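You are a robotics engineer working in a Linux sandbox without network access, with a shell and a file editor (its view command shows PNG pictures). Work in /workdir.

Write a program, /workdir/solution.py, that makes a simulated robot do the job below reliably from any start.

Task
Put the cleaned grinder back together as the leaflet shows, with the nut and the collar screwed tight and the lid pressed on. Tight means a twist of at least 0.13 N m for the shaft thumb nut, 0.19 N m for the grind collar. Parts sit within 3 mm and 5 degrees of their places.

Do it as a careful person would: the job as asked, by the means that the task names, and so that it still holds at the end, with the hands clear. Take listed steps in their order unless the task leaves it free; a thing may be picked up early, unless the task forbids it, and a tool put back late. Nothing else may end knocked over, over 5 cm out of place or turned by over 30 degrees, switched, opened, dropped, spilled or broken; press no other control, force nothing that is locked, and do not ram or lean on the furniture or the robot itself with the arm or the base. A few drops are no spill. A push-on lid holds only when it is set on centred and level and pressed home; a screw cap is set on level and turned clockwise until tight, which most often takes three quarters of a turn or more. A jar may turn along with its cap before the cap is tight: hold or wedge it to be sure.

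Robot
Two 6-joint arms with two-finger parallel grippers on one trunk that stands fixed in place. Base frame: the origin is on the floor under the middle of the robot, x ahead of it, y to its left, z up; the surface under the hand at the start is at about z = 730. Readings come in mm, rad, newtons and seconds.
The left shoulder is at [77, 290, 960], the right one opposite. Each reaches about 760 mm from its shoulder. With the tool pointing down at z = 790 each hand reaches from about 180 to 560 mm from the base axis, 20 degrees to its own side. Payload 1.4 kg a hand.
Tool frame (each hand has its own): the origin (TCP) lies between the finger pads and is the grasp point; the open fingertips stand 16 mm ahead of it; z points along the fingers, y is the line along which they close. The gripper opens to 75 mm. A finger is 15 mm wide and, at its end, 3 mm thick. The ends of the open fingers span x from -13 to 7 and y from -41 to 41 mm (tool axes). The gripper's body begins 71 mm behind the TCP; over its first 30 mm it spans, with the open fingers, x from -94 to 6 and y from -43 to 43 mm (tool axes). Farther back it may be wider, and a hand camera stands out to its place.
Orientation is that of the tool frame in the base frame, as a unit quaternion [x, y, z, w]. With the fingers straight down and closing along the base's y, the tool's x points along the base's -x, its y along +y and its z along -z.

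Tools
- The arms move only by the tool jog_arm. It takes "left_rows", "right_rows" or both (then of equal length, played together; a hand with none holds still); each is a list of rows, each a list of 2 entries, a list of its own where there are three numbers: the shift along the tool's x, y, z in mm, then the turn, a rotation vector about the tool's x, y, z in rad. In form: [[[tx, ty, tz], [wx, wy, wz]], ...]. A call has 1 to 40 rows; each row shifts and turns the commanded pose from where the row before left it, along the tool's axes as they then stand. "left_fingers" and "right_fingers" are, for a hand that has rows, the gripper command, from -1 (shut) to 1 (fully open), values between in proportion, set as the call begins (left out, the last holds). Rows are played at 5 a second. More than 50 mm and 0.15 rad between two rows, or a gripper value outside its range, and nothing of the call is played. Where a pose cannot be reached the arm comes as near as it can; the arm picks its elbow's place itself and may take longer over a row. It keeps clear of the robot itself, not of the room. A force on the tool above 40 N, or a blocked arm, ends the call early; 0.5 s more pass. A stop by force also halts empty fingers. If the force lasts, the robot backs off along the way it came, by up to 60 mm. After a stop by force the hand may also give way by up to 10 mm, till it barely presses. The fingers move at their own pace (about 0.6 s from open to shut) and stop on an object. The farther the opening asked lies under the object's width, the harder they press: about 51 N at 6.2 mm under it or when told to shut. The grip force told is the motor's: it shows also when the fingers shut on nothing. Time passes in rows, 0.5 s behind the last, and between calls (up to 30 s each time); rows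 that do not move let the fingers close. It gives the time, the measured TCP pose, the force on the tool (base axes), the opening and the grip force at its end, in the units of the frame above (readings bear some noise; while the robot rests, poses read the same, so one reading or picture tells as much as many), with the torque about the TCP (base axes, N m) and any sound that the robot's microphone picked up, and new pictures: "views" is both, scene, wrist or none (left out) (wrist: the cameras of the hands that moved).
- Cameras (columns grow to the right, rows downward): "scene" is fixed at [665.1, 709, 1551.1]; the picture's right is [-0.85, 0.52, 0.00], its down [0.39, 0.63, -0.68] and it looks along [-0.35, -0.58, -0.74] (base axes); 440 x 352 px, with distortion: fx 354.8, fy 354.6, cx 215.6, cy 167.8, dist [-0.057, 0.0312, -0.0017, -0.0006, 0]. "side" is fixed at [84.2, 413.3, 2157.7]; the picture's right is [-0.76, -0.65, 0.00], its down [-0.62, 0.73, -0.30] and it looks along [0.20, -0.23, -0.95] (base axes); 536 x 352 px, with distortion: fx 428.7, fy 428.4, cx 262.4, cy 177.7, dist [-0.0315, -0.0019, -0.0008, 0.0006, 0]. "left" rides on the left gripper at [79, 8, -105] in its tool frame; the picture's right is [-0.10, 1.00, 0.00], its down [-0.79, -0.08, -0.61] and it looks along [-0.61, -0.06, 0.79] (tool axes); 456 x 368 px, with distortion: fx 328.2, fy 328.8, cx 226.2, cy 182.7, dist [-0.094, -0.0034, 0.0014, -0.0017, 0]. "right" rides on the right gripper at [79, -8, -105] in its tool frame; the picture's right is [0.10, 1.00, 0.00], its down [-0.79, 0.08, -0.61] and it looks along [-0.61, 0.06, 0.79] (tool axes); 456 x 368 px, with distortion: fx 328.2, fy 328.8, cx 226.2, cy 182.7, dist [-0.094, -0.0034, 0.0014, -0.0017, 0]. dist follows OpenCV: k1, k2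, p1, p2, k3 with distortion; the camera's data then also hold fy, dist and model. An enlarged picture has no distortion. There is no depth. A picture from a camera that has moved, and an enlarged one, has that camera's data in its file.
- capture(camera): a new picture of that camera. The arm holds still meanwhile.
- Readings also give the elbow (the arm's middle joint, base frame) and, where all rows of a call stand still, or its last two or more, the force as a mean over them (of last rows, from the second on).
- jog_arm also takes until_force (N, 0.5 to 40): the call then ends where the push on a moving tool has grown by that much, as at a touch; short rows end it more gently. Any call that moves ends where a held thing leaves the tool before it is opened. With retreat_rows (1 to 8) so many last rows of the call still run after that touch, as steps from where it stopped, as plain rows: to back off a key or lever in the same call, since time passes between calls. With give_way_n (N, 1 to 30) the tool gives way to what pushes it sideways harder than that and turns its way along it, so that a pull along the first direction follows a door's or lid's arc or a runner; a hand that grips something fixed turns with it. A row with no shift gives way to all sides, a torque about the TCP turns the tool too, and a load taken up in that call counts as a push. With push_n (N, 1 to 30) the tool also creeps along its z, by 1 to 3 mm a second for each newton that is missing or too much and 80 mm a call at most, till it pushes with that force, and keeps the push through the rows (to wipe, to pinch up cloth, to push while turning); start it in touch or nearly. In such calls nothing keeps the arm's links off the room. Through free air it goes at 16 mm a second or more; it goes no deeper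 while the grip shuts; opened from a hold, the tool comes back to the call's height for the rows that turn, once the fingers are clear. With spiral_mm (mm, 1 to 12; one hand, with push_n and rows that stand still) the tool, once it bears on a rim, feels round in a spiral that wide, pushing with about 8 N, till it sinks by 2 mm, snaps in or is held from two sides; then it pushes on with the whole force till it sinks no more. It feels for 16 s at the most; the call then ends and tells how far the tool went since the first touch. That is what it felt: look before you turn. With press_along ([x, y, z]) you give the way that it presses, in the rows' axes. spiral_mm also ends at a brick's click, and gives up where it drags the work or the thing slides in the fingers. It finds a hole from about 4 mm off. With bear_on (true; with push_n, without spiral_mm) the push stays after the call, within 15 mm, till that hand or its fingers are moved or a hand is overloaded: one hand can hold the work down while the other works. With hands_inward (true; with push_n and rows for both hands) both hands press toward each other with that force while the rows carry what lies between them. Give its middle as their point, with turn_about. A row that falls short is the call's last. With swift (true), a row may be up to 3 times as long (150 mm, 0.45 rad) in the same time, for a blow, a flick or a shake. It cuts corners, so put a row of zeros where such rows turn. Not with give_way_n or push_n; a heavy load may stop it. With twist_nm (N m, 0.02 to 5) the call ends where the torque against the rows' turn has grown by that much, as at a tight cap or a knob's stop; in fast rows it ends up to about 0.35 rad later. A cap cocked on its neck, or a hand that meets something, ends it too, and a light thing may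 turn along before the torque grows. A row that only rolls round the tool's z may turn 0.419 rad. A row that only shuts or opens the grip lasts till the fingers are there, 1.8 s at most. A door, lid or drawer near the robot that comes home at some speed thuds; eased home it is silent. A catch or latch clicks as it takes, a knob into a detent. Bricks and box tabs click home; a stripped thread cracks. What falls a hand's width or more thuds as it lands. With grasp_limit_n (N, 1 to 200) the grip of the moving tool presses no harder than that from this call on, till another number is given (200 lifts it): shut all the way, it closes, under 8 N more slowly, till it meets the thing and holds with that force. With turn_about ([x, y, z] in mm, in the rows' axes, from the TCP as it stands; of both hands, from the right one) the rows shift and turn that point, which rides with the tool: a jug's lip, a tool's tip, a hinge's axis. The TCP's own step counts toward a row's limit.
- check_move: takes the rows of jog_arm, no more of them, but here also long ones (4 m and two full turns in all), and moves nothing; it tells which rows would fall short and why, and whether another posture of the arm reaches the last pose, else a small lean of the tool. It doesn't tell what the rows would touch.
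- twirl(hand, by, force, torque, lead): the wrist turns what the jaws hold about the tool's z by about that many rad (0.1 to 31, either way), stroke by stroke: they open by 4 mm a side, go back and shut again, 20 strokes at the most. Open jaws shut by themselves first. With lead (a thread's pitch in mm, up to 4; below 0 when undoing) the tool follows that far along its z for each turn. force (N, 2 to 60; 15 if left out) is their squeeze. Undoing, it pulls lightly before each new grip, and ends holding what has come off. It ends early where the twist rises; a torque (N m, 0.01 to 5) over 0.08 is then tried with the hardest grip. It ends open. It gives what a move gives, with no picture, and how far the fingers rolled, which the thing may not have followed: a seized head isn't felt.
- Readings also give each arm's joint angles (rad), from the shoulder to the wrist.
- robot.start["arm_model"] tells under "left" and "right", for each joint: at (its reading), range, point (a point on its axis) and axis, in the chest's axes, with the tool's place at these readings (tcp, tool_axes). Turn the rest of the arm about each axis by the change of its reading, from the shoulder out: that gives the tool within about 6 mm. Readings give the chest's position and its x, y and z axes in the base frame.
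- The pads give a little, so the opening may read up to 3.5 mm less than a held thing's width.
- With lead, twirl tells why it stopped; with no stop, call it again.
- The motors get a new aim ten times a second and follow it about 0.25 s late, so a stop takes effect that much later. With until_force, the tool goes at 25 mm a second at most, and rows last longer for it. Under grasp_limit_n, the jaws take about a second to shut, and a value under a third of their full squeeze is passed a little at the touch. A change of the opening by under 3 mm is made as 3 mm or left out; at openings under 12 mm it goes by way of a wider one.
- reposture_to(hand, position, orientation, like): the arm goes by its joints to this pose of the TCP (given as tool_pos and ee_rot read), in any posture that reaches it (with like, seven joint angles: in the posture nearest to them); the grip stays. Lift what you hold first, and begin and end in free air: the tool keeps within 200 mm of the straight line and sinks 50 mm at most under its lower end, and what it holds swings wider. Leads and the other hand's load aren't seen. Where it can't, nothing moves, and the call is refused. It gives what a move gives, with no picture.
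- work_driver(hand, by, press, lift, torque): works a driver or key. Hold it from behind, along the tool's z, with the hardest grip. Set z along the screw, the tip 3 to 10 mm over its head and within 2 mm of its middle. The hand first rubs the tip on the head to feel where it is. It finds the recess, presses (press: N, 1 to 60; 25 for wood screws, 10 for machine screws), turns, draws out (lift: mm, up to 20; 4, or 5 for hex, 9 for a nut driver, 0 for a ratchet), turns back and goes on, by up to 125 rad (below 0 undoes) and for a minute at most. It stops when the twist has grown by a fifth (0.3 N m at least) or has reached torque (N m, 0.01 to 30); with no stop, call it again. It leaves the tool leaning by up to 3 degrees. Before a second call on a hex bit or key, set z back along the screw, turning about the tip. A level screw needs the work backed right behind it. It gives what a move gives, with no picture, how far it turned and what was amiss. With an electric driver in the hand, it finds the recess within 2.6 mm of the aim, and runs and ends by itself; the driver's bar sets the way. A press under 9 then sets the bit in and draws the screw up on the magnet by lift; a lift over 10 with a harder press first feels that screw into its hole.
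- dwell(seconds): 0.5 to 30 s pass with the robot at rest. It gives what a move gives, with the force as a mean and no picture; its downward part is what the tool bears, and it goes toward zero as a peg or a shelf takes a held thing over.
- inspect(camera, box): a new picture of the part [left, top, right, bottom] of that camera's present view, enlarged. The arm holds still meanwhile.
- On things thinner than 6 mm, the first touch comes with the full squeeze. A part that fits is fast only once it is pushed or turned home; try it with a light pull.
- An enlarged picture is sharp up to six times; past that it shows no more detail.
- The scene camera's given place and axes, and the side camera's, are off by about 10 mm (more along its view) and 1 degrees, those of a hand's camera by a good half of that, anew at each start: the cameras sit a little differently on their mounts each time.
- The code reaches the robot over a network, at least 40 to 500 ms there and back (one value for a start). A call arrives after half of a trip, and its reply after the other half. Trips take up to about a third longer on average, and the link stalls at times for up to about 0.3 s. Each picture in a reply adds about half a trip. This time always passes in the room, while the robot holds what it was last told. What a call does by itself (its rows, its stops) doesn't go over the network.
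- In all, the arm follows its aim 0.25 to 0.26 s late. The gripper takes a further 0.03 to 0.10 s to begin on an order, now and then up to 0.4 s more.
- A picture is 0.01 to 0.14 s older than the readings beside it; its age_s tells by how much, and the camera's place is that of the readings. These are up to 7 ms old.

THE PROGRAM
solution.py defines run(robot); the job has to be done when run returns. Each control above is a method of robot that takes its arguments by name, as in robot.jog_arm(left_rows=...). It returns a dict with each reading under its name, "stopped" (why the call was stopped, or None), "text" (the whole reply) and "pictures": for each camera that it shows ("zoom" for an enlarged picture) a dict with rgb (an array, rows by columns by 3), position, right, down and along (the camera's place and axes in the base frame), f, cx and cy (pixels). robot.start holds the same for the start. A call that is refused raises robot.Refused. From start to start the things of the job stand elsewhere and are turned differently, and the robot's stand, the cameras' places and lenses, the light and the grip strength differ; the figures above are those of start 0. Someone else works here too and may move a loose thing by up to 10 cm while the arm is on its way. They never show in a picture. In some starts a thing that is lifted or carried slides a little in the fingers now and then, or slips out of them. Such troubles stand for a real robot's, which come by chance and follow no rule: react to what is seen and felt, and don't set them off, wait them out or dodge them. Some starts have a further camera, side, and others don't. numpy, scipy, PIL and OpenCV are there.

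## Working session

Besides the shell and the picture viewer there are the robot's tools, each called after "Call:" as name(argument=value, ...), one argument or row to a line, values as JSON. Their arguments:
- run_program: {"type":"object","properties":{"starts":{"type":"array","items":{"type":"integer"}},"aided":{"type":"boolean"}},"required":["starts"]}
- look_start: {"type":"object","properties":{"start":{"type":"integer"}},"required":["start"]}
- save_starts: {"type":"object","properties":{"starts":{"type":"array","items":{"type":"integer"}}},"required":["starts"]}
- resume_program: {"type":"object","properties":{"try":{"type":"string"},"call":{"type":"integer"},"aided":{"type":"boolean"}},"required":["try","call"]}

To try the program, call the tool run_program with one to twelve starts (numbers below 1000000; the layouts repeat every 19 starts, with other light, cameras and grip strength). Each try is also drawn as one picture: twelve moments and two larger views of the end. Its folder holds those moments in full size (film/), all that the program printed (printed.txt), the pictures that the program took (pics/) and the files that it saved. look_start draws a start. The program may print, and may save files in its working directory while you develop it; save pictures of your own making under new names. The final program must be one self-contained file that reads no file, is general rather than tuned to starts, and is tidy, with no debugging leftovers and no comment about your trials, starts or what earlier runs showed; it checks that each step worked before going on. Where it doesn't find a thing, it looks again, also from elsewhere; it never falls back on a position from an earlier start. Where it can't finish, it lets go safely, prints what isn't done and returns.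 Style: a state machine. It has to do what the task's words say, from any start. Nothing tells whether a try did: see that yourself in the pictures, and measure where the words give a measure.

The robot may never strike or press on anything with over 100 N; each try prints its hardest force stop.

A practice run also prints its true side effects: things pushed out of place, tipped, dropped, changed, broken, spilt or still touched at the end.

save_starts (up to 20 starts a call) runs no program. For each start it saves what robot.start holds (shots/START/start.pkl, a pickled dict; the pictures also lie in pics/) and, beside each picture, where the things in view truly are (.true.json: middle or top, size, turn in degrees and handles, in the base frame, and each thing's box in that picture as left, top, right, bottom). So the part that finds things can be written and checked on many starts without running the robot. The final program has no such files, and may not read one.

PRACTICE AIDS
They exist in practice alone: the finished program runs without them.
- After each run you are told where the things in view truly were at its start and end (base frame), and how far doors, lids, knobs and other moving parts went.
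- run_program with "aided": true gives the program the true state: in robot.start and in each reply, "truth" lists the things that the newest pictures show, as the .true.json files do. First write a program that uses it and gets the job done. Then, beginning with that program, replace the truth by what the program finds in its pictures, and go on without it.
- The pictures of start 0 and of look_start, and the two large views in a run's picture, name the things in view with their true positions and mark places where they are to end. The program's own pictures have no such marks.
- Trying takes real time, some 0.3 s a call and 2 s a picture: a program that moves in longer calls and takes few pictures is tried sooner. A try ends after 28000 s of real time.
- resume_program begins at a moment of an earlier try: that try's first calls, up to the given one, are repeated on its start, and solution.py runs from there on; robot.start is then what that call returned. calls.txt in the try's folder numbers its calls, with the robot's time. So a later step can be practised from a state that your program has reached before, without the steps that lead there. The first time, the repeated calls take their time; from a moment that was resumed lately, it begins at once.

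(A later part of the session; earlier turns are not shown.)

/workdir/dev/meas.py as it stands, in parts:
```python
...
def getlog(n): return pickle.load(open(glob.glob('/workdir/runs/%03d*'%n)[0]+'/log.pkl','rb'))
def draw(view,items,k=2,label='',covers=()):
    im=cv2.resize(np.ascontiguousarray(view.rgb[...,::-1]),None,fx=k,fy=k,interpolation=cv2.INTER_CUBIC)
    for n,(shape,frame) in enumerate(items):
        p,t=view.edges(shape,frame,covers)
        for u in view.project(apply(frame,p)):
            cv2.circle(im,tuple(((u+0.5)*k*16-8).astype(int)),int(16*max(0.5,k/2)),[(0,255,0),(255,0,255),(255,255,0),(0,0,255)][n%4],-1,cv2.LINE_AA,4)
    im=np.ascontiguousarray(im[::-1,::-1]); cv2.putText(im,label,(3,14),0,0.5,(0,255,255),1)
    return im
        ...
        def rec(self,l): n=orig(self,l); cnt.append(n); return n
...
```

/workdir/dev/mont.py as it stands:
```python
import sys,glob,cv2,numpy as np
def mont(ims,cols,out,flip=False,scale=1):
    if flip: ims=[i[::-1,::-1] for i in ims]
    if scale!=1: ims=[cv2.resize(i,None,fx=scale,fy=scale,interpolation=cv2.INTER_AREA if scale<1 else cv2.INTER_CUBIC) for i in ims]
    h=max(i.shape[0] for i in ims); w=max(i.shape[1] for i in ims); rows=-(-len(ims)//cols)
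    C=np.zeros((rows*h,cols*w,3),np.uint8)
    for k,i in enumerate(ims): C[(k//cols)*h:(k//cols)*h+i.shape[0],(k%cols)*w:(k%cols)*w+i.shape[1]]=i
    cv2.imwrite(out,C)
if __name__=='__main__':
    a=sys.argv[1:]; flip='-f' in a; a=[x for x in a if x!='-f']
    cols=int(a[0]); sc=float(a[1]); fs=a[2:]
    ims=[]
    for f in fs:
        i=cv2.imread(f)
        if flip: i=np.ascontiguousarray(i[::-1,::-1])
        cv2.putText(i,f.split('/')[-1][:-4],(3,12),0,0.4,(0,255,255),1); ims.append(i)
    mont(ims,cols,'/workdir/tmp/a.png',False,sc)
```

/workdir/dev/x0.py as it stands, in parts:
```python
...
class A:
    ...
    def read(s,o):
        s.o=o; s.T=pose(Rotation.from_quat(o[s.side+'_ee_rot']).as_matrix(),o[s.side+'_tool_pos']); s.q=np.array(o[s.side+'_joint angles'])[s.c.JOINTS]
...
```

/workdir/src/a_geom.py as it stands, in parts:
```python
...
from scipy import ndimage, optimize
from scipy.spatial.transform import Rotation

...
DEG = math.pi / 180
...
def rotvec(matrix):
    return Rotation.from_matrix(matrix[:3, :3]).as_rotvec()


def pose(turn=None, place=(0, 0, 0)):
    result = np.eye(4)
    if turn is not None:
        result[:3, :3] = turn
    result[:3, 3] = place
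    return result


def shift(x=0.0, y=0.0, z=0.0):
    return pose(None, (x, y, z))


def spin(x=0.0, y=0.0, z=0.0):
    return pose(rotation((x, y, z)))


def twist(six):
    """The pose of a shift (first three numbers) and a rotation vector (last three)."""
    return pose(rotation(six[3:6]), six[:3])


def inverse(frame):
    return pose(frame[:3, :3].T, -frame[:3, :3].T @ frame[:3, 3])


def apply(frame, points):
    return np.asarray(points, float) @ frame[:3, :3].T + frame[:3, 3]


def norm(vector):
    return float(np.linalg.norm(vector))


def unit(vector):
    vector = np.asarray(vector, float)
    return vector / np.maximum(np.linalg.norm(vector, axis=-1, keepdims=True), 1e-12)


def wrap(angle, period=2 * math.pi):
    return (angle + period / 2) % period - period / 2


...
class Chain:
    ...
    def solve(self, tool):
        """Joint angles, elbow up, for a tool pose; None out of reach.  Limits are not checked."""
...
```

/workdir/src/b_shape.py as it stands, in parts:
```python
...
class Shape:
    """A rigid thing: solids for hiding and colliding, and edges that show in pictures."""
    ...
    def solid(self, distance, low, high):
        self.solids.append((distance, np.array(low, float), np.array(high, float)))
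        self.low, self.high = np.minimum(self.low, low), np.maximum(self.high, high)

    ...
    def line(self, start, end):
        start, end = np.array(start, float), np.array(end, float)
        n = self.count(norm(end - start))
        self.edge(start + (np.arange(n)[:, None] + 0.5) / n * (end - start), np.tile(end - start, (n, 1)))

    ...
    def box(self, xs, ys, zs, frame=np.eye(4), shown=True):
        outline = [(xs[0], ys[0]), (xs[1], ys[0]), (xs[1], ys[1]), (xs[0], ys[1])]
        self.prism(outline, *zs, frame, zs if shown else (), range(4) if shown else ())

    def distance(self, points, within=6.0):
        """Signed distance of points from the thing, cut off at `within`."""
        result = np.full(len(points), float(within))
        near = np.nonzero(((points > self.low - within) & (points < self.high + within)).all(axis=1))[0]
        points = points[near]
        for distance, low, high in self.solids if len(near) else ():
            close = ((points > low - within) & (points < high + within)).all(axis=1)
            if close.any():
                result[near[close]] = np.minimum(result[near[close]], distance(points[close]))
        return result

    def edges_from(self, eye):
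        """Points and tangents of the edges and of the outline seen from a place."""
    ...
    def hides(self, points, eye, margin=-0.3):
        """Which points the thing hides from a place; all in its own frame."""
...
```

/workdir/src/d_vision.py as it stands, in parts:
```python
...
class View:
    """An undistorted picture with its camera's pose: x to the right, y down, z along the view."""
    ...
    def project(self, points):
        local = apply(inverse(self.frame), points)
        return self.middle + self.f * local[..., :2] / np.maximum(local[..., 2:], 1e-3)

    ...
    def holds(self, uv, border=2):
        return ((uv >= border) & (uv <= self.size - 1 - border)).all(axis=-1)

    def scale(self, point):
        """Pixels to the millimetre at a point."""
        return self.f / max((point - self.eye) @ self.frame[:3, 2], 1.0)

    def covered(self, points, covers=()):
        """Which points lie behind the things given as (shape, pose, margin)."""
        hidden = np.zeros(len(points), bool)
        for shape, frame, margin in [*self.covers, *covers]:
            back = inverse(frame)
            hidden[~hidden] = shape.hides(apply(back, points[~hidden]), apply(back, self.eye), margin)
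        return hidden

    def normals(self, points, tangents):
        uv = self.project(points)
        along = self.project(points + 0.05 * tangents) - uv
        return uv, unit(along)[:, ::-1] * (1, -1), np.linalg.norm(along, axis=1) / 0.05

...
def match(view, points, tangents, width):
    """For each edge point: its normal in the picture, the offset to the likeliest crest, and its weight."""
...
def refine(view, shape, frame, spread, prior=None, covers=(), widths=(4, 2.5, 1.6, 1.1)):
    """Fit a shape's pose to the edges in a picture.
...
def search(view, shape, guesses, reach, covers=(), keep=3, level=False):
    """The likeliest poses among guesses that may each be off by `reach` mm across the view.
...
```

View /workdir/tmp/a.png

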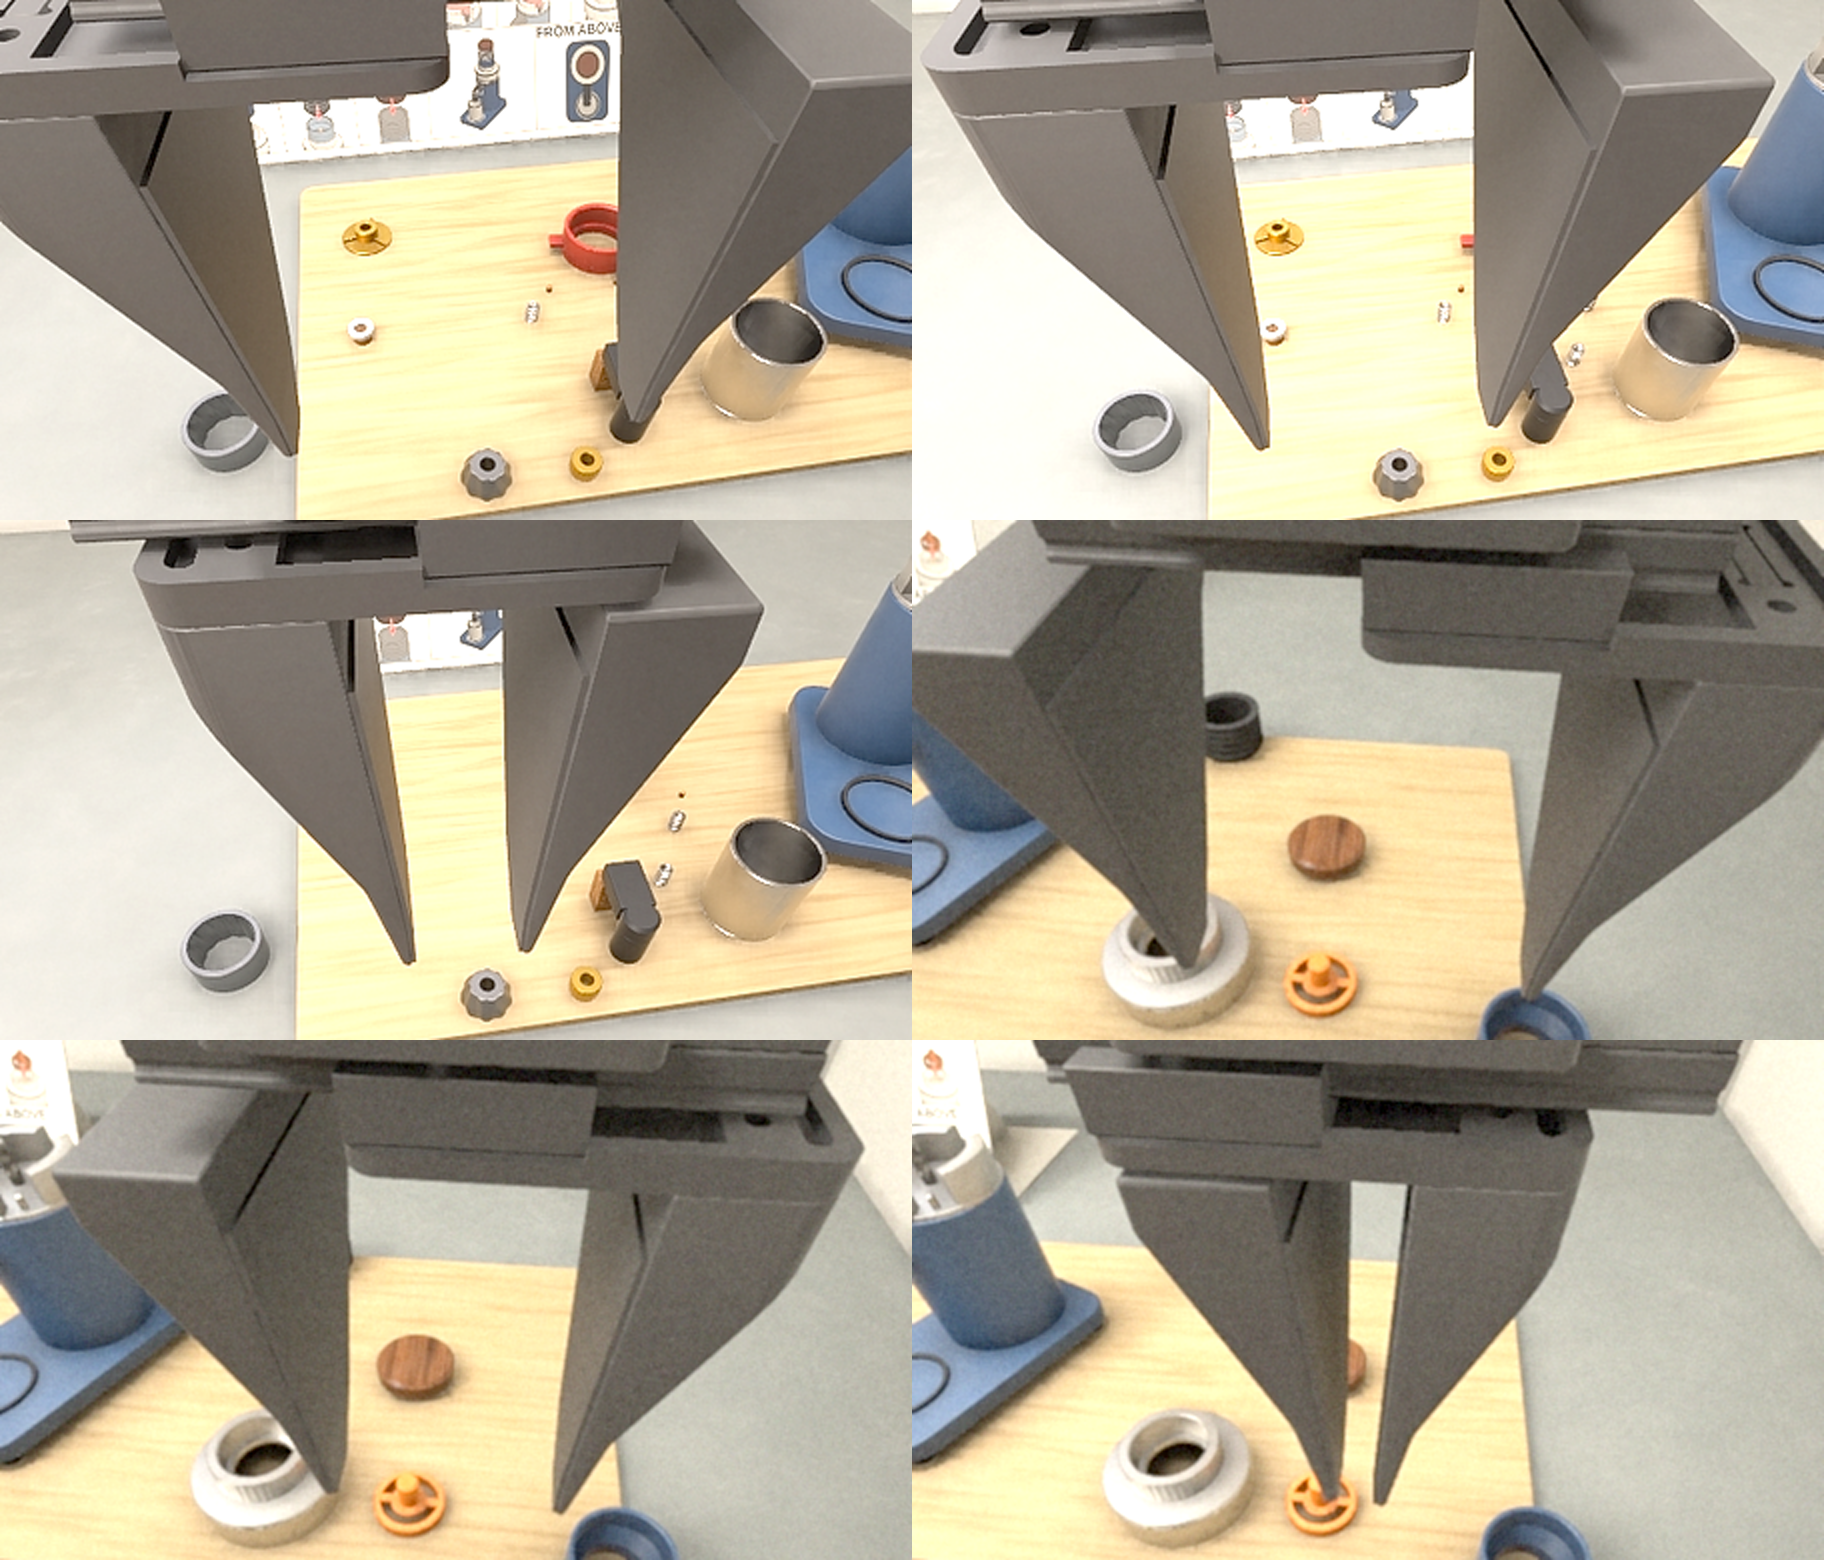

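```bash
cd /workdir; cat > dev/truth.py <<'E'
import re,numpy as np
def layouts():
    L={};
    for l in open('/workdir/truth_all.txt'):
        if l.startswith('---'): k=int(l.split()[-1]); L[k]=[]
        else:
            m=re.match(r'\s*(.*?)\s+(\[.*?\]) (\[.*?\]) yaw (\S+) tilt (\S+) (\[.*?\])',l)
            if m: L[k].append(dict(name=m[1],centre=eval(m[2]),size=eval(m[3]),yaw=float(m[4]),tilt=float(m[5]),z=eval(m[6])))
    return L
E
cat > dev/t.py <<'E'
exec(open('/workdir/dev/meas.py').read())
from truth import layouts
for k,T in layouts().items():
    t=[t for t in T if 'body' in t['name']][0]
    B=shift(*t['centre'])@spin(z=(t['yaw']-90)*DEG)@shift(-38.7,0,-87); p=B[:3,3]; cup=apply(B,(90,0,0))
    c=[t for t in T if 'chute' in t['name']]
    print(k,'tower',p.round(),'yaw',round(wrap((t['yaw']-90)*DEG)/DEG),'tilt',t['tilt'],'rL %d rR %d cupL %d'%(norm(p[:2]-(60,300)),norm(p[:2]-(60,-300)),norm(cup[:2]-(60,300))),'chute',[(c['centre'],c['yaw'],c['tilt'],c['z']) for c in c],[(t['name'],t['tilt']) for t in T if t['tilt'] and 'chute' not in t['name'] and 'body' not in t['name']])
E
python3 dev/t.py
```

```text
0 tower [450.  10. 740.] yaw -8 tilt 0.0 rL 485 rR 498 cupL 566 chute [([319, 210, 757], -172.0, 23.0, [729, 785])] [('ring burr', 26.0)]
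1 tower [467. -77. 740.] yaw -5 tilt 0.0 rL 554 rR 464 cupL 628 chute [([649, 15, 757], -4.0, 23.0, [729, 785])] [('orange bean guard', 21.0)]
2 tower [373. -28. 735.] yaw 165 tilt 4.0 rL 453 rR 414 cupL 379 chute [([257, 111, 741], -151.0, 90.0, [730, 752])] []
3 tower [325.  80. 735.] yaw -176 tilt 4.0 rL 344 rR 462 cupL 286 chute [([260, 258, 757], 22.0, 23.0, [729, 785])] [('cone burr', 26.0)]
4 tower [580. -33. 740.] yaw 156 tilt 0.0 rL 617 rR 584 cupL 528 chute [([444, 210, 761], -90.0, 3.0, [740, 782])] []
5 tower [516.  45. 740.] yaw -180 tilt 0.0 rL 522 rR 571 cupL 445 chute [([302, 195, 741], -177.0, 90.0, [730, 752])] [('ring burr', 14.0)]
6 tower [ 567. -164.  735.] yaw -144 tilt 4.0 rL 687 rR 525 cupL 675 chute [([236, -113, 750], -88.0, 4.0, [728, 771])] [('cone burr', 30.0)]
7 tower [352. -21. 740.] yaw 179 tilt 0.0 rL 433 rR 403 cupL 377 chute [([207, 203, 757], 138.0, 23.0, [729, 785])] []
8 tower [562.   7. 735.] yaw -82 tilt 7.0 rL 580 rR 588 cupL 640 chute [([226, 22, 755], 134.0, 90.0, [730, 780])] [('brass sweeper', 22.0)]
9 tower [ 466. -105.  740.] yaw -180 tilt 0.0 rL 573 rR 450 cupL 513 chute [([277, 129, 755], 22.0, 90.0, [730, 780])] [('ring burr', 16.0), ('rubber bellows', 23.0)]
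10 tower [516.  -5. 740.] yaw -180 tilt 0.0 rL 548 rR 542 cupL 476 chute [([677, 65, 744], 138.0, 90.0, [728, 760])] [('brass sweeper', 26.0), ('orange bean guard', 25.0), ('rubber bellows', 21.0)]
11 tower [416.  -5. 740.] yaw -180 tilt 0.0 rL 468 rR 462 cupL 404 chute [([494, -8, 757], 177.0, 23.0, [729, 785])] [('brass sweeper', 15.0), ('orange bean guard', 20.0)]
12 tower [ 243. -135.  740.] yaw -4 tilt 0.0 rL 472 rR 246 cupL 519 chute [([178, -26, 741], -30.0, 90.0, [730, 752])] [('blue hopper', 23.0), ('orange bean guard', 21.0), ('ring burr', 19.0)]
13 tower [394.  25. 740.] yaw -3 tilt 0.0 rL 432 rR 466 cupL 508 chute [([208, 222, 757], 9.0, 23.0, [729, 785])] [('cone burr', 21.0), ('ring burr', 22.0)]
14 tower [357.  80. 740.] yaw 160 tilt 0.0 rL 370 rR 482 cupL 284 chute [([243, 271, 757], 176.0, 23.0, [729, 785])] [('cone burr', 38.0)]
15 tower [473.  99. 740.] yaw -179 tilt 0.0 rL 459 rR 573 cupL 381 chute [([299, 52, 750], -84.0, 4.0, [728, 771])] [('brass sweeper', 28.0)]
16 tower [443.   2. 740.] yaw -83 tilt 0.0 rL 485 rR 488 cupL 552 chute [([691, 231, 741], 160.0, 90.0, [730, 752])] [('grind collar', 11.0)]
17 tower [521. -58. 740.] yaw 148 tilt 8.0 rL 583 rR 520 cupL 493 chute [([218, 66, 755], 37.0, 90.0, [730, 780])] [('cone burr', 22.0)]
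18 tower [416.  -5. 740.] yaw -180 tilt 0.0 rL 468 rR 462 cupL 404 chute [([295, 231, 757], -6.0, 23.0, [729, 785])] [('blue hopper', 20.0), ('cone burr', 24.0), ('orange bean guard', 20.0), ('ring burr', 20.0)]
```

```bash
cd /workdir; cat > dev/t.py <<'E'
exec(open('/workdir/dev/meas.py').read())
log=getlog(9)
ims=[]
for i in (43,45,47,49):
    e=log[i]
    im=e['pic']['rgb'][::-1,::-1,::-1].astype(float)
    im=(255*np.clip(im/130,0,1)**0.7).astype(np.uint8)
    ims.append(np.ascontiguousarray(im)); print(im.shape,e['pic']['f'],e['gap'],e['pic']['position'],e['pic']['along'],e['box'])
mont(ims,2,'tmp/a.png',False,2)
E
python3 dev/t.py; ls runs/009_start4; cat runs/009_start4/printed.txt | tail -12; tail -30 runs/009_start4/calls.txt | cut -c1-200
```

```text
(373, 456, 3) 1197.8 75.1 [ 261.1 -247.5 1001.5] [ 0.3   0.95 -0.01] [np.float64(186.26649558640094), np.float64(140.52710366715166), np.float64(310.26649558640094), np.float64(240.52710366715166)]
(373, 456, 3) 1197.8 75.1 [ 261.  -247.5 1001.4] [ 0.3   0.95 -0.01] [np.float64(185.7765091009588), np.float64(138.90132734733137), np.float64(309.77650910095883), np.float64(238.90132734733137)]
(373, 456, 3) 1197.8 75.1 [ 261.  -247.5 1001.3] [ 0.3   0.96 -0.01] [np.float64(185.58341912480873), np.float64(139.0100884005925), np.float64(309.58341912480876), np.float64(239.0100884005925)]
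(373, 456, 3) 1197.8 75.1 [ 260.9 -247.5 1001.3] [ 0.3   0.96 -0.01] [np.float64(185.5549108440402), np.float64(139.01016154097587), np.float64(309.5549108440402), np.float64(239.01016154097587)]
calls.txt
film
film.png
log.pkl
pics
printed.txt
solution.py
right -0.8 8.1 0.0
right -1 0.0 42.1
right go [ 300. -120. 1000.] err [ 0.7 -1.3 -0.4] rot [-0.15  0.45 -0.75] F [1.6, -0.1, -0.3] stop None t 46.9
left go [350. 150. 975.] err [-0.3 -1.9  1.2] rot [-0.69  0.11 -0.23] F [-2.5, 1.3, -0.5] stop None t 49.3
left go [350. 150. 975.] err [ 0.8  0.5 -1.1] rot [0.26 0.38 0.62] F [1.2, -0.4, -0.4] stop None t 53.8
left go [350. 150. 975.] err [ 0.7 -0.3 -1. ] rot [0.05 0.15 0.28] F [0.0, -0.9, -0.6] stop None t 58.2
UNREACHABLE [350. 150. 975.]
right go [ 330. -300.  960.] err [-0.7  1.   0.2] rot [ 0.23 -0.23  0.69] F [-1.2, 0.4, -0.5] stop None t 64.5
left go [330. 300. 960.] err [ 0.2 -0.8 -0.9] rot [ 0.11  0.11 -0.46] F [1.0, -0.2, -0.2] stop None t 69.2
right go [ 400. -350.  950.] err [-1.9  2.   0.4] rot [ 0.11 -0.34  0.34] F [-1.7, 0.5, -1.2] stop None t 91.0
right go [ 300. -350.  960.] err [ 2.3  0.1 -0.8] rot [ 0.11  0.   -0.11] F [0.9, 1.1, -0.2] stop None t 93.7
left go [400. 300. 900.] err [ 0.1 -0.2 -0.1] rot [ 0.34 -0.11 -0.11] F [-1.8, -0.7, 0.2] stop None t 110.7
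71 100.4 s inspect
72 101.0 s inspect
73 103.7 s jog_arm
74 104.3 s inspect
75 104.9 s inspect
76 107.1 s jog_arm
77 107.5 s inspect
78 108.1 s inspect
79 110.7 s jog_arm
80 112.6 s jog_arm
81 113.0 s inspect
82 113.6 s inspect
83 116.6 s jog_arm
84 117.1 s inspect
85 117.7 s inspect
86 120.6 s jog_arm
87 121.1 s inspect
88 121.7 s inspect
89 124.2 s jog_arm
90 124.6 s inspect
91 125.2 s inspect
92 131.3 s jog_arm
93 131.8 s inspect
94 132.4 s inspect
95 134.9 s jog_arm
96 135.4 s inspect
97 136.0 s inspect
98 142.0 s jog_arm
99 142.4 s inspect
100 143.0 s inspect
```

View /workdir/tmp/a.png

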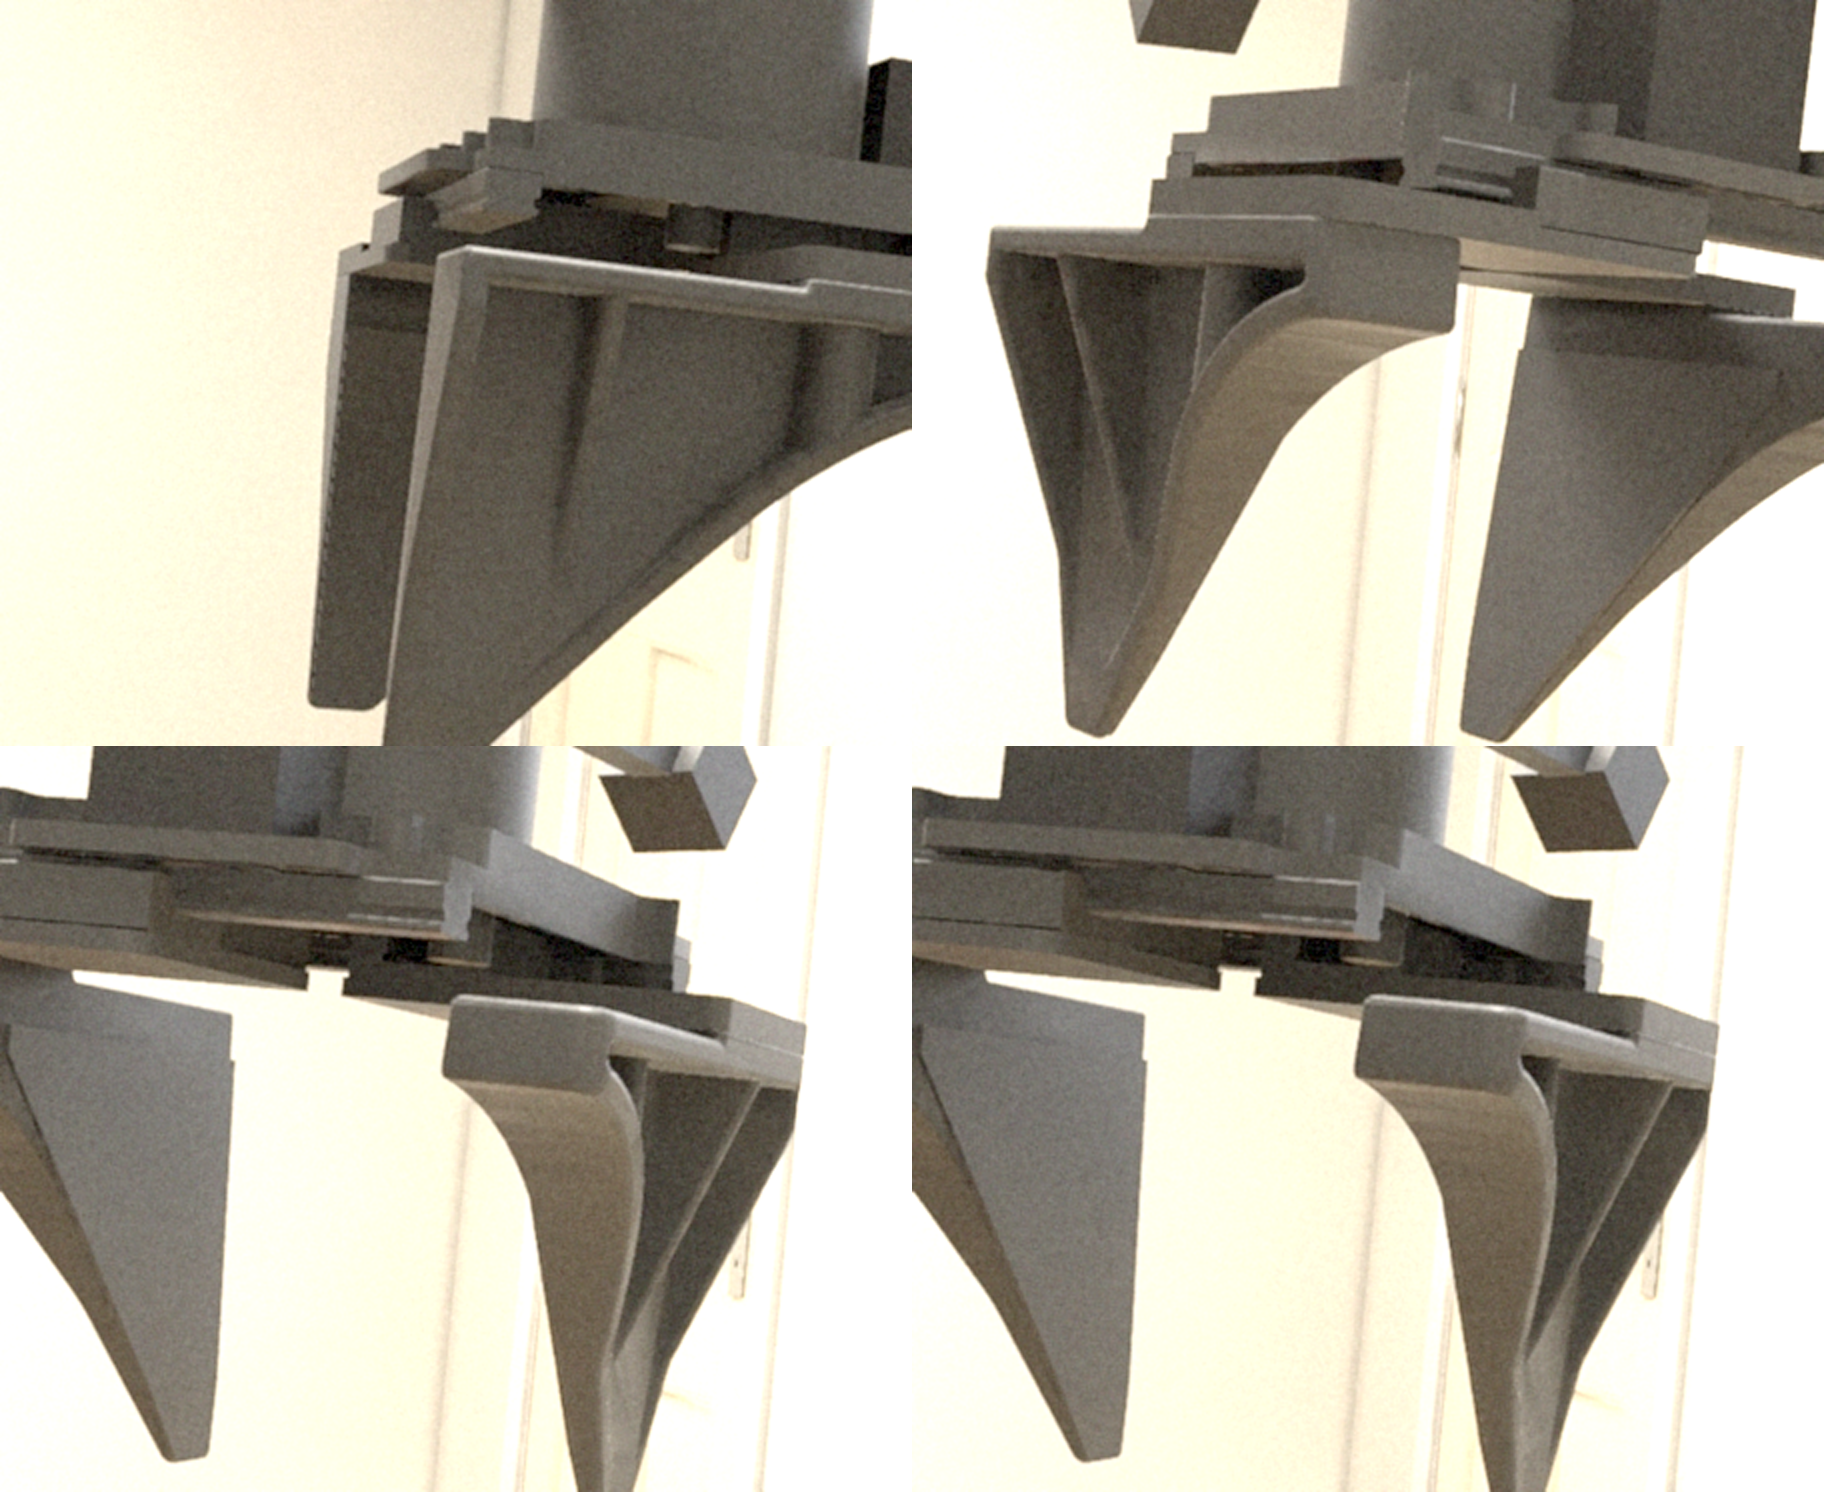

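```bash
cd /workdir; python3 - <<'E'
s=open('src/b_shape.py').read()
s=s.replace('''    def distance(self, points, within=6.0):
        """Signed distance of points from the thing''','''    def hull(self, corners):
        """The convex solid with these corners."""
        planes = np.unique(ConvexHull(corners).equations.round(6), axis=0)
        self.solid(lambda p: (p @ planes[:, :3].T + planes[:, 3]).max(axis=-1),
                   np.min(corners, axis=0), np.max(corners, axis=0))

    def path(self, corners):
        for start, end in zip(corners, corners[1:]):
            self.line(start, end)

    def distance(self, points, within=6.0):
        """Signed distance of points from the thing''')
open('src/b_shape.py','w').write(s)
s=open('src/a_geom.py').read()
s=s.replace('from scipy.spatial.transform import Rotation','from scipy.spatial import ConvexHull\nfrom scipy.spatial.transform import Rotation')
open('src/a_geom.py','w').write(s)
E
cat >> dev/meas.py <<'E'

def frozen(fn,counts=None):
    """run fn with Shape.count recorded (counts None) or replayed"""
    orig=Shape.count; rec=[]
    if counts is None:
        def c(self,l): n=orig(self,l); rec.append(n); return n
    else:
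        it=iter(counts); c=lambda self,l: next(it,2)
    Shape.count=c
    try: r=fn()
    finally: Shape.count=orig
    return r,rec
def optimise2(build,par,free,obs,poses,widths=(4,3,2,1.5,1.2,1.1,1.1),hold=3.0,quiet=False):
    """obs: (view,key,extra[,offset]); poses: key->[frame,prior,spread]; build(par,extra)."""
    par=dict(par); p0=dict(par); keys=list(poses); nf=len(free); N=nf+6*len(keys)
    hold=np.array([hold.get(k,hold['*']) if isinstance(hold,dict) else hold for k in free],float)
    for w in widths:
        H=np.zeros((N,N)); g=np.zeros(N); H[:nf,:nf]=np.diag(hold**-2.); g[:nf]=[(p0[k]-par[k])/h**2 for k,h in zip(free,hold)]
        for i,k in enumerate(keys):
            F,P0,sp=poses[k]; K=np.diag(np.array(sp,float)**-2); o=inverse(P0)@F; s=slice(nf+6*i,nf+6*i+6)
            H[s,s]+=K; g[s]-=K@np.r_[o[:3,3],rotvec(o)]
        cache={}; sc=[]
        for o in obs:
            v,key,extra=o[:3]; F=poses[key][0]
            if extra not in cache:
                S,cnt=frozen(lambda:build(par,extra)); cache[extra]=(S,[frozen(lambda:build({**par,k:par[k]+1e-3},extra),cnt)[0] for k in free])
            S,alts=cache[extra]; eye=apply(inverse(F),v.eye)
            (P,T),c2=frozen(lambda:S.edges_from(eye)); X=apply(F,P)
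            keep=v.holds(v.project(X))&~S.hides(P,eye)&~v.covered(X)&(v.normals(X,T@F[:3,:3].T)[2]>0.3*v.scale(F[:3,3]))
            if keep.sum()<3: sc.append(0); continue
            D=[]
            for A in alts:
                P2=frozen(lambda:A.edges_from(eye),c2)[0][0]; D.append((P2-P)[keep]/1e-3 if len(P2)==len(P) else 0*P[keep])
            P,T,X=P[keep],T[keep],X[keep]
            nrm,off,wt=match(v,X,T@F[:3,:3].T,w); loc=apply(inverse(v.frame),X); sc.append(wt.mean())
            pull=np.c_[nrm,-(nrm*loc[:,:2]).sum(1)/loc[:,2]]*(v.f/loc[:,2:]); pull=pull@v.frame[:3,:3].T@F[:3,:3]
            J=np.zeros((len(P),N)); i=keys.index(key)
            if nf: J[:,:nf]=np.array([(d*pull).sum(1) for d in D]).T
            J[:,nf+6*i:nf+6*i+6]=np.c_[pull,np.cross(P,pull)]; wt=wt*0.5/max(0.6*w,0.8)**2
            H+=J.T@(J*wt[:,None]); g+=J.T@(wt*off)
        d=np.linalg.solve(H,g)
        for k,x in zip(free,d): par[k]+=x
        for i,k in enumerate(keys): poses[k][0]=poses[k][0]@twist(d[nf+6*i:nf+6*i+6])
    sd=np.sqrt(np.diag(np.linalg.inv(H)))
    if not quiet:
        print('scores',np.array(sc)); print(' '.join('%s=%.2f(%.2f)'%(k,par[k],s) for k,s in zip(free,sd)))
    return par
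def bright(im,top=150): return (255*np.clip(im.astype(float)/top,0,1)**0.7).astype(np.uint8)
E
cat > dev/m_fing.py <<'E'
exec(open('/workdir/dev/meas.py').read())
def grip(p,extra):
    gap,own=extra
    S=Shape(1.5)
    for s in (1,-1):
        Y=lambda x,t,z:(x,s*(gap/2+t),z)
        lv=[]
        for i in range(5):
            z=p['z%d'%i]
            lv.append([Y(p['f%d'%i],p['i%d'%i],z),Y(p['f%d'%i]-p['d%d'%i],p['t%d'%i],z),Y(p['b%d'%i],p['u%d'%i],z),Y(p['b%d'%i],p['i%d'%i],z)])
        for a,b in zip(lv,lv[1:]): S.hull(a+b)
        for j in (0,1,2,3): S.path([l[j] for l in lv[:4]])
        S.path(lv[0]+lv[0][:1])
    S.box((-94,6),(-43,43),(-101,-66),shown=False)
    return S
par=dict(z0=16,z1=-6,z2=-35,z3=-46,z4=-62,f0=3,f1=4.5,f2=6,f3=7,f4=7,b0=-6,b1=-20,b2=-40,b3=-54,b4=-80,t0=3,t1=7,t2=19,t3=24,t4=26,u0=3,u1=7,u2=17,u3=20,u4=22,i0=0,i1=0,i2=0,i3=0,i4=0,d0=0,d1=0,d2=0,d3=0,d4=0)
if __name__=='__main__':
    log=getlog(9); ims=[]
    for i in (0,4,32,36):
        e=log[i]; v=View(e['pic']); v.rgb=bright(v.rgb)
        ims.append(draw(v,[(grip(par,(e['gap'],1)),e['T'])],2))
    mont(ims,2,'tmp/a.png')
E
python3 dev/m_fing.py
```

```text
(no output)
```

View /workdir/tmp/a.png

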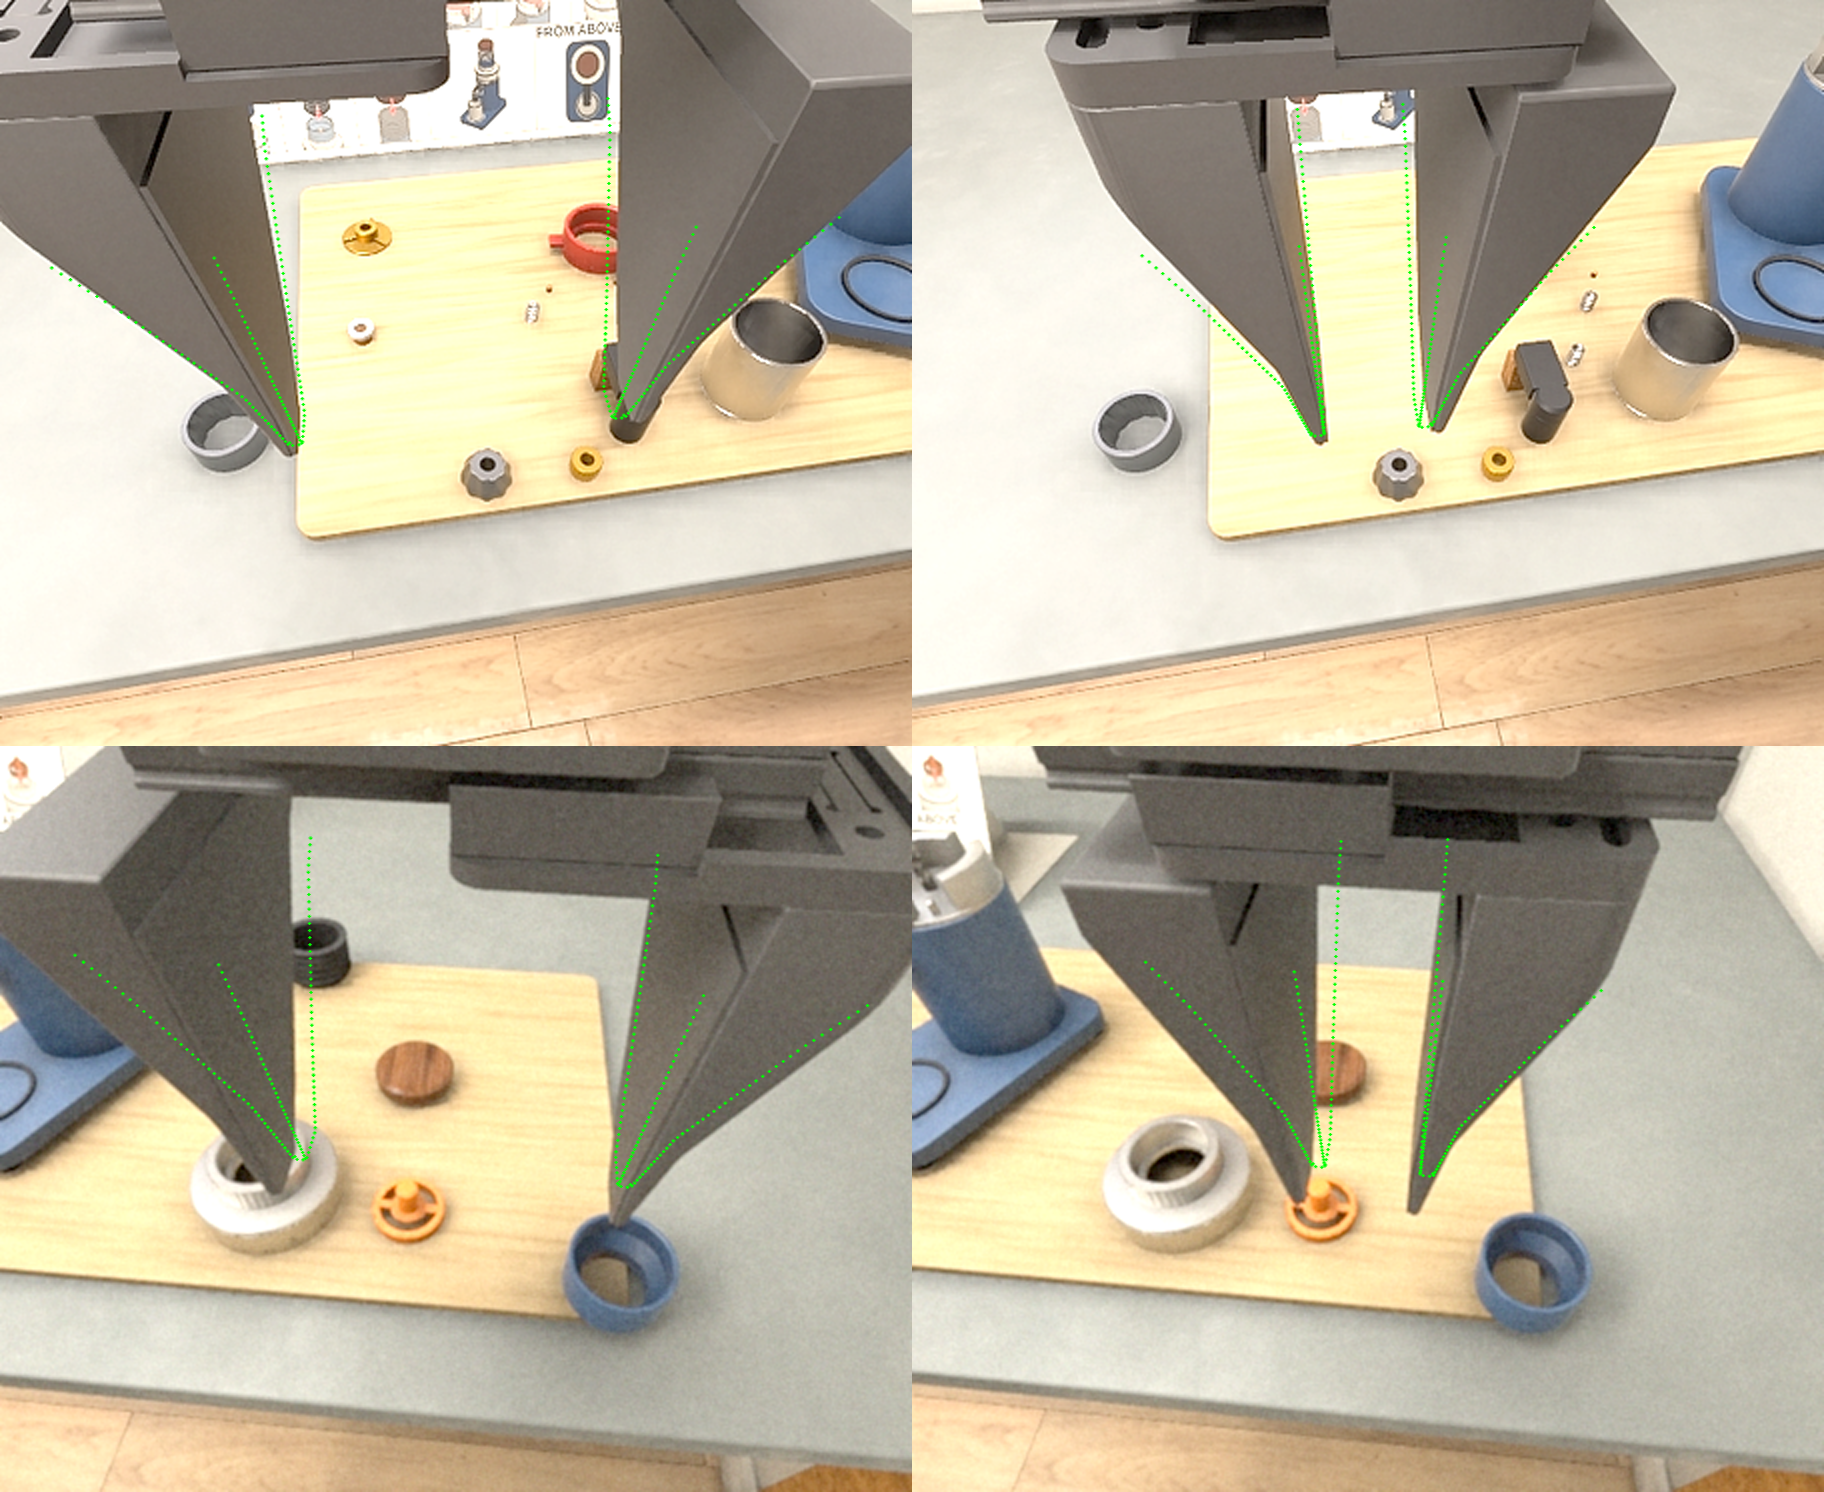

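```bash
cd /workdir; cat > dev/t.py <<'E'
exec(open('/workdir/dev/meas.py').read())
log=getlog(9)
def tri(pts):
    A=np.zeros((3,3));b=np.zeros(3)
    for i,s,u,v in pts:
        e=log[i]; V=View(e['pic']); V.frame=inverse(e['T'])@V.told
        r=V.ray(np.array([455-(u-.5)/2,372-(v-.5)/2])); o=V.eye-(0,s*e['gap']/2,0); M=np.eye(3)-np.outer(r,r); A+=M; b+=M@o
    return np.linalg.solve(A,b)
for name,p in dict(base_in=[(0,-1,812,82),(4,-1,610,93)],base_out=[(2,-1,862,80),(4,-1,762,88)],knee_out=[(2,-1,840,140),(4,-1,742,147)],pad_top=[(0,-1,772,143),(2,-1,676,152),(4,-1,580,160)],
  kink=[(2,-1,625,345),(4,-1,565,352)],tip=[(0,-1,636,420),(2,-1,581,426),(4,-1,525,431)],Ltip=[(0,1,292,457),(2,1,351,449),(4,1,410,443)],Lkink=[(2,1,298,383),(4,1,365,368)],Lknee=[(2,1,120,228),(4,1,215,212)],Lpad=[(0,1,143,188),(2,1,248,180),(4,1,351,172)]).items(): print(name,tri(p))
E
python3 dev/t.py
```

```text
base_in [  8.72  -6.96 -68.67]
base_out [  9.69 -25.92 -69.03]
knee_out [ 14.05 -23.67 -63.69]
pad_top [ 10.94  -3.84 -61.4 ]
kink [  1.44 -11.05  -9.69]
tip [ 7.94 -3.25 10.13]
Ltip [10.    0.25  8.85]
Lkink [  9.14   6.7  -17.01]
Lknee [ 10.3   22.09 -54.88]
Lpad [ 11.12   3.11 -60.87]
```

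```bash
cd /workdir; cat > dev/m_fing.py <<'E'
exec(open('/workdir/dev/meas.py').read())
def grip(p,extra):
    gap,own=extra
    S=Shape(1.5)
    fx=lambda z:p['f0']+(p['f1']-p['f0'])*(16-z)/77
    iy=lambda z:p['i0']+(p['i1']-p['i0'])*(16-z)/77
    bx=lambda z:p['b0']+(p['b1']-p['b0'])*(16-z)/50
    for s in (1,-1):
        Y=lambda x,t,z:(x,s*(gap/2+t),z)
        def level(z,t,u,b=None,d=0): 
            b=bx(z) if b is None else b
            return [Y(fx(z),iy(z),z),Y(fx(z)+d,t,z),Y(b,u,z),Y(b,iy(z)+p['ib']*(fx(z)-b)/50,z)]
        lv=[level(16,p['t0'],p['t0']),level(p['z1'],p['t1'],p['u1'],None,p['d1']),level(-34,p['t1']+(p['t2']-p['t1'])*(-34-p['z1'])/(p['z2']-p['z1']),p['u2'],None,p['d1']+(p['d2']-p['d1'])*(-34-p['z1'])/(p['z2']-p['z1'])),level(p['z2'],p['t2'],p['u3'],p['b3'],p['d2']),level(p['z3'],p['t3'],p['u3'],-85,p['d3'])]
        for a,b in zip(lv,lv[1:]): S.hull(a+b)
        S.path([l[1] for l in lv])
        S.path([l[3] for l in lv[:3]])
        S.path([l[0] for l in lv[:4]])
        if not own: S.path([l[2] for l in lv[:3]])
        S.path(lv[0]+lv[0][:1])
    S.box((-94,9),(-60,60),(-101,-68),shown=False)
    return S
par=dict(f0=4,f1=9,i0=0,i1=3,ib=0,b0=-5,b1=-40,b3=-70,t0=3,z1=-13,t1=8,u1=8,u2=14,u3=21,z2=-55,t2=23,z3=-68,t3=26,d1=0,d2=0,d3=0)
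def undist(P):
    K=np.array([[P['f'],0,P['cx']],[0,P['fy'],P['cy']],[0,0,1]]); K2=K.copy(); K2[1,1]=P['f']
    return {**P,'rgb':cv2.undistort(P['rgb'],K,np.array(P['dist']),None,K2)}
def tool_of(o,s): return pose(Rotation.from_quat(o[s+'_ee_rot']).as_matrix(),o[s+'_tool_pos'])
def start_fit(v,S,T):
    g=search(v,S,[shift(*(unit(T[:3,3]-v.eye)*d))@T for d in (-10,-5,0,5,10)],14)
    return max([refine(v,S,x,[6,6,6,.015,.015,.015],T,widths=(8,5,3,2)) for x in g],key=lambda f:f.score)
if __name__=='__main__':
    log=getlog(9); ims=[]; obs=[]; poses={}
    for idx in (range(0,10),range(32,42)):
        for i in idx:
            e=log[i]; v=View(e['pic']); v.frame=inverse(e['T'])@v.told
            obs.append((v,e['side'],(e['gap'],1)))
        v=obs[-6][0]; f=start_fit(v,grip(par,obs[-6][2]),np.eye(4)); print(f.score,f.frame[:3,3])
        poses[e['side']]=[f.frame,np.eye(4),[5,5,5,.012,.012,.012]]
    free='f0 f1 i1 ib b0 b1 t0 z1 t1 z2 t2 t3 d1 d2 d3 i0'.split()
    par=optimise2(grip,par,free,obs,poses,widths=(8,6,5,4,3,2,2,1.5,1.2,1.1))
    for k in poses: print(poses[k][0][:3,3],rotvec(poses[k][0])/DEG)
    pickle.dump((par,poses),open('tmp/fing1.pkl','wb'))
    for j in (0,5,10,15):
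        v,k,x=obs[j]; v.rgb=bright(v.rgb); ims.append(draw(v,[(grip(par,x),poses[k][0])],2))
    mont(ims,2,'tmp/a.png')
E
time python3 dev/m_fing.py
```

```text
0.8827697445660413 [ 2.86 -1.26 -2.93]
0.8183365995235355 [7.14 2.87 2.78]
scores [0.75 0.61 0.78 0.67 0.85 0.78 0.81 0.74 0.37 0.32 0.65 0.57 0.73 0.68 0.75 0.74 0.75 0.65 0.31 0.28]
f0=10.77(1.42) f1=10.86(1.41) i1=3.41(0.04) ib=0.26(0.04) b0=-2.51(1.41) b1=-49.58(1.47) t0=2.76(0.04) z1=-9.31(0.24) t1=7.57(0.07) z2=-47.98(0.24) t2=23.35(0.07) t3=22.01(0.10) d1=-0.89(0.11) d2=-0.95(0.15) d3=4.68(0.22) i0=-0.51(0.02)
[ 0.19 -0.83 -9.77] [ 0.24 -1.22 -0.85]
[ 4.08  2.67 -3.11] [-0.35  0.09 -0.25]
real	0m5.626s
user	0m5.306s
sys	0m0.508s
```

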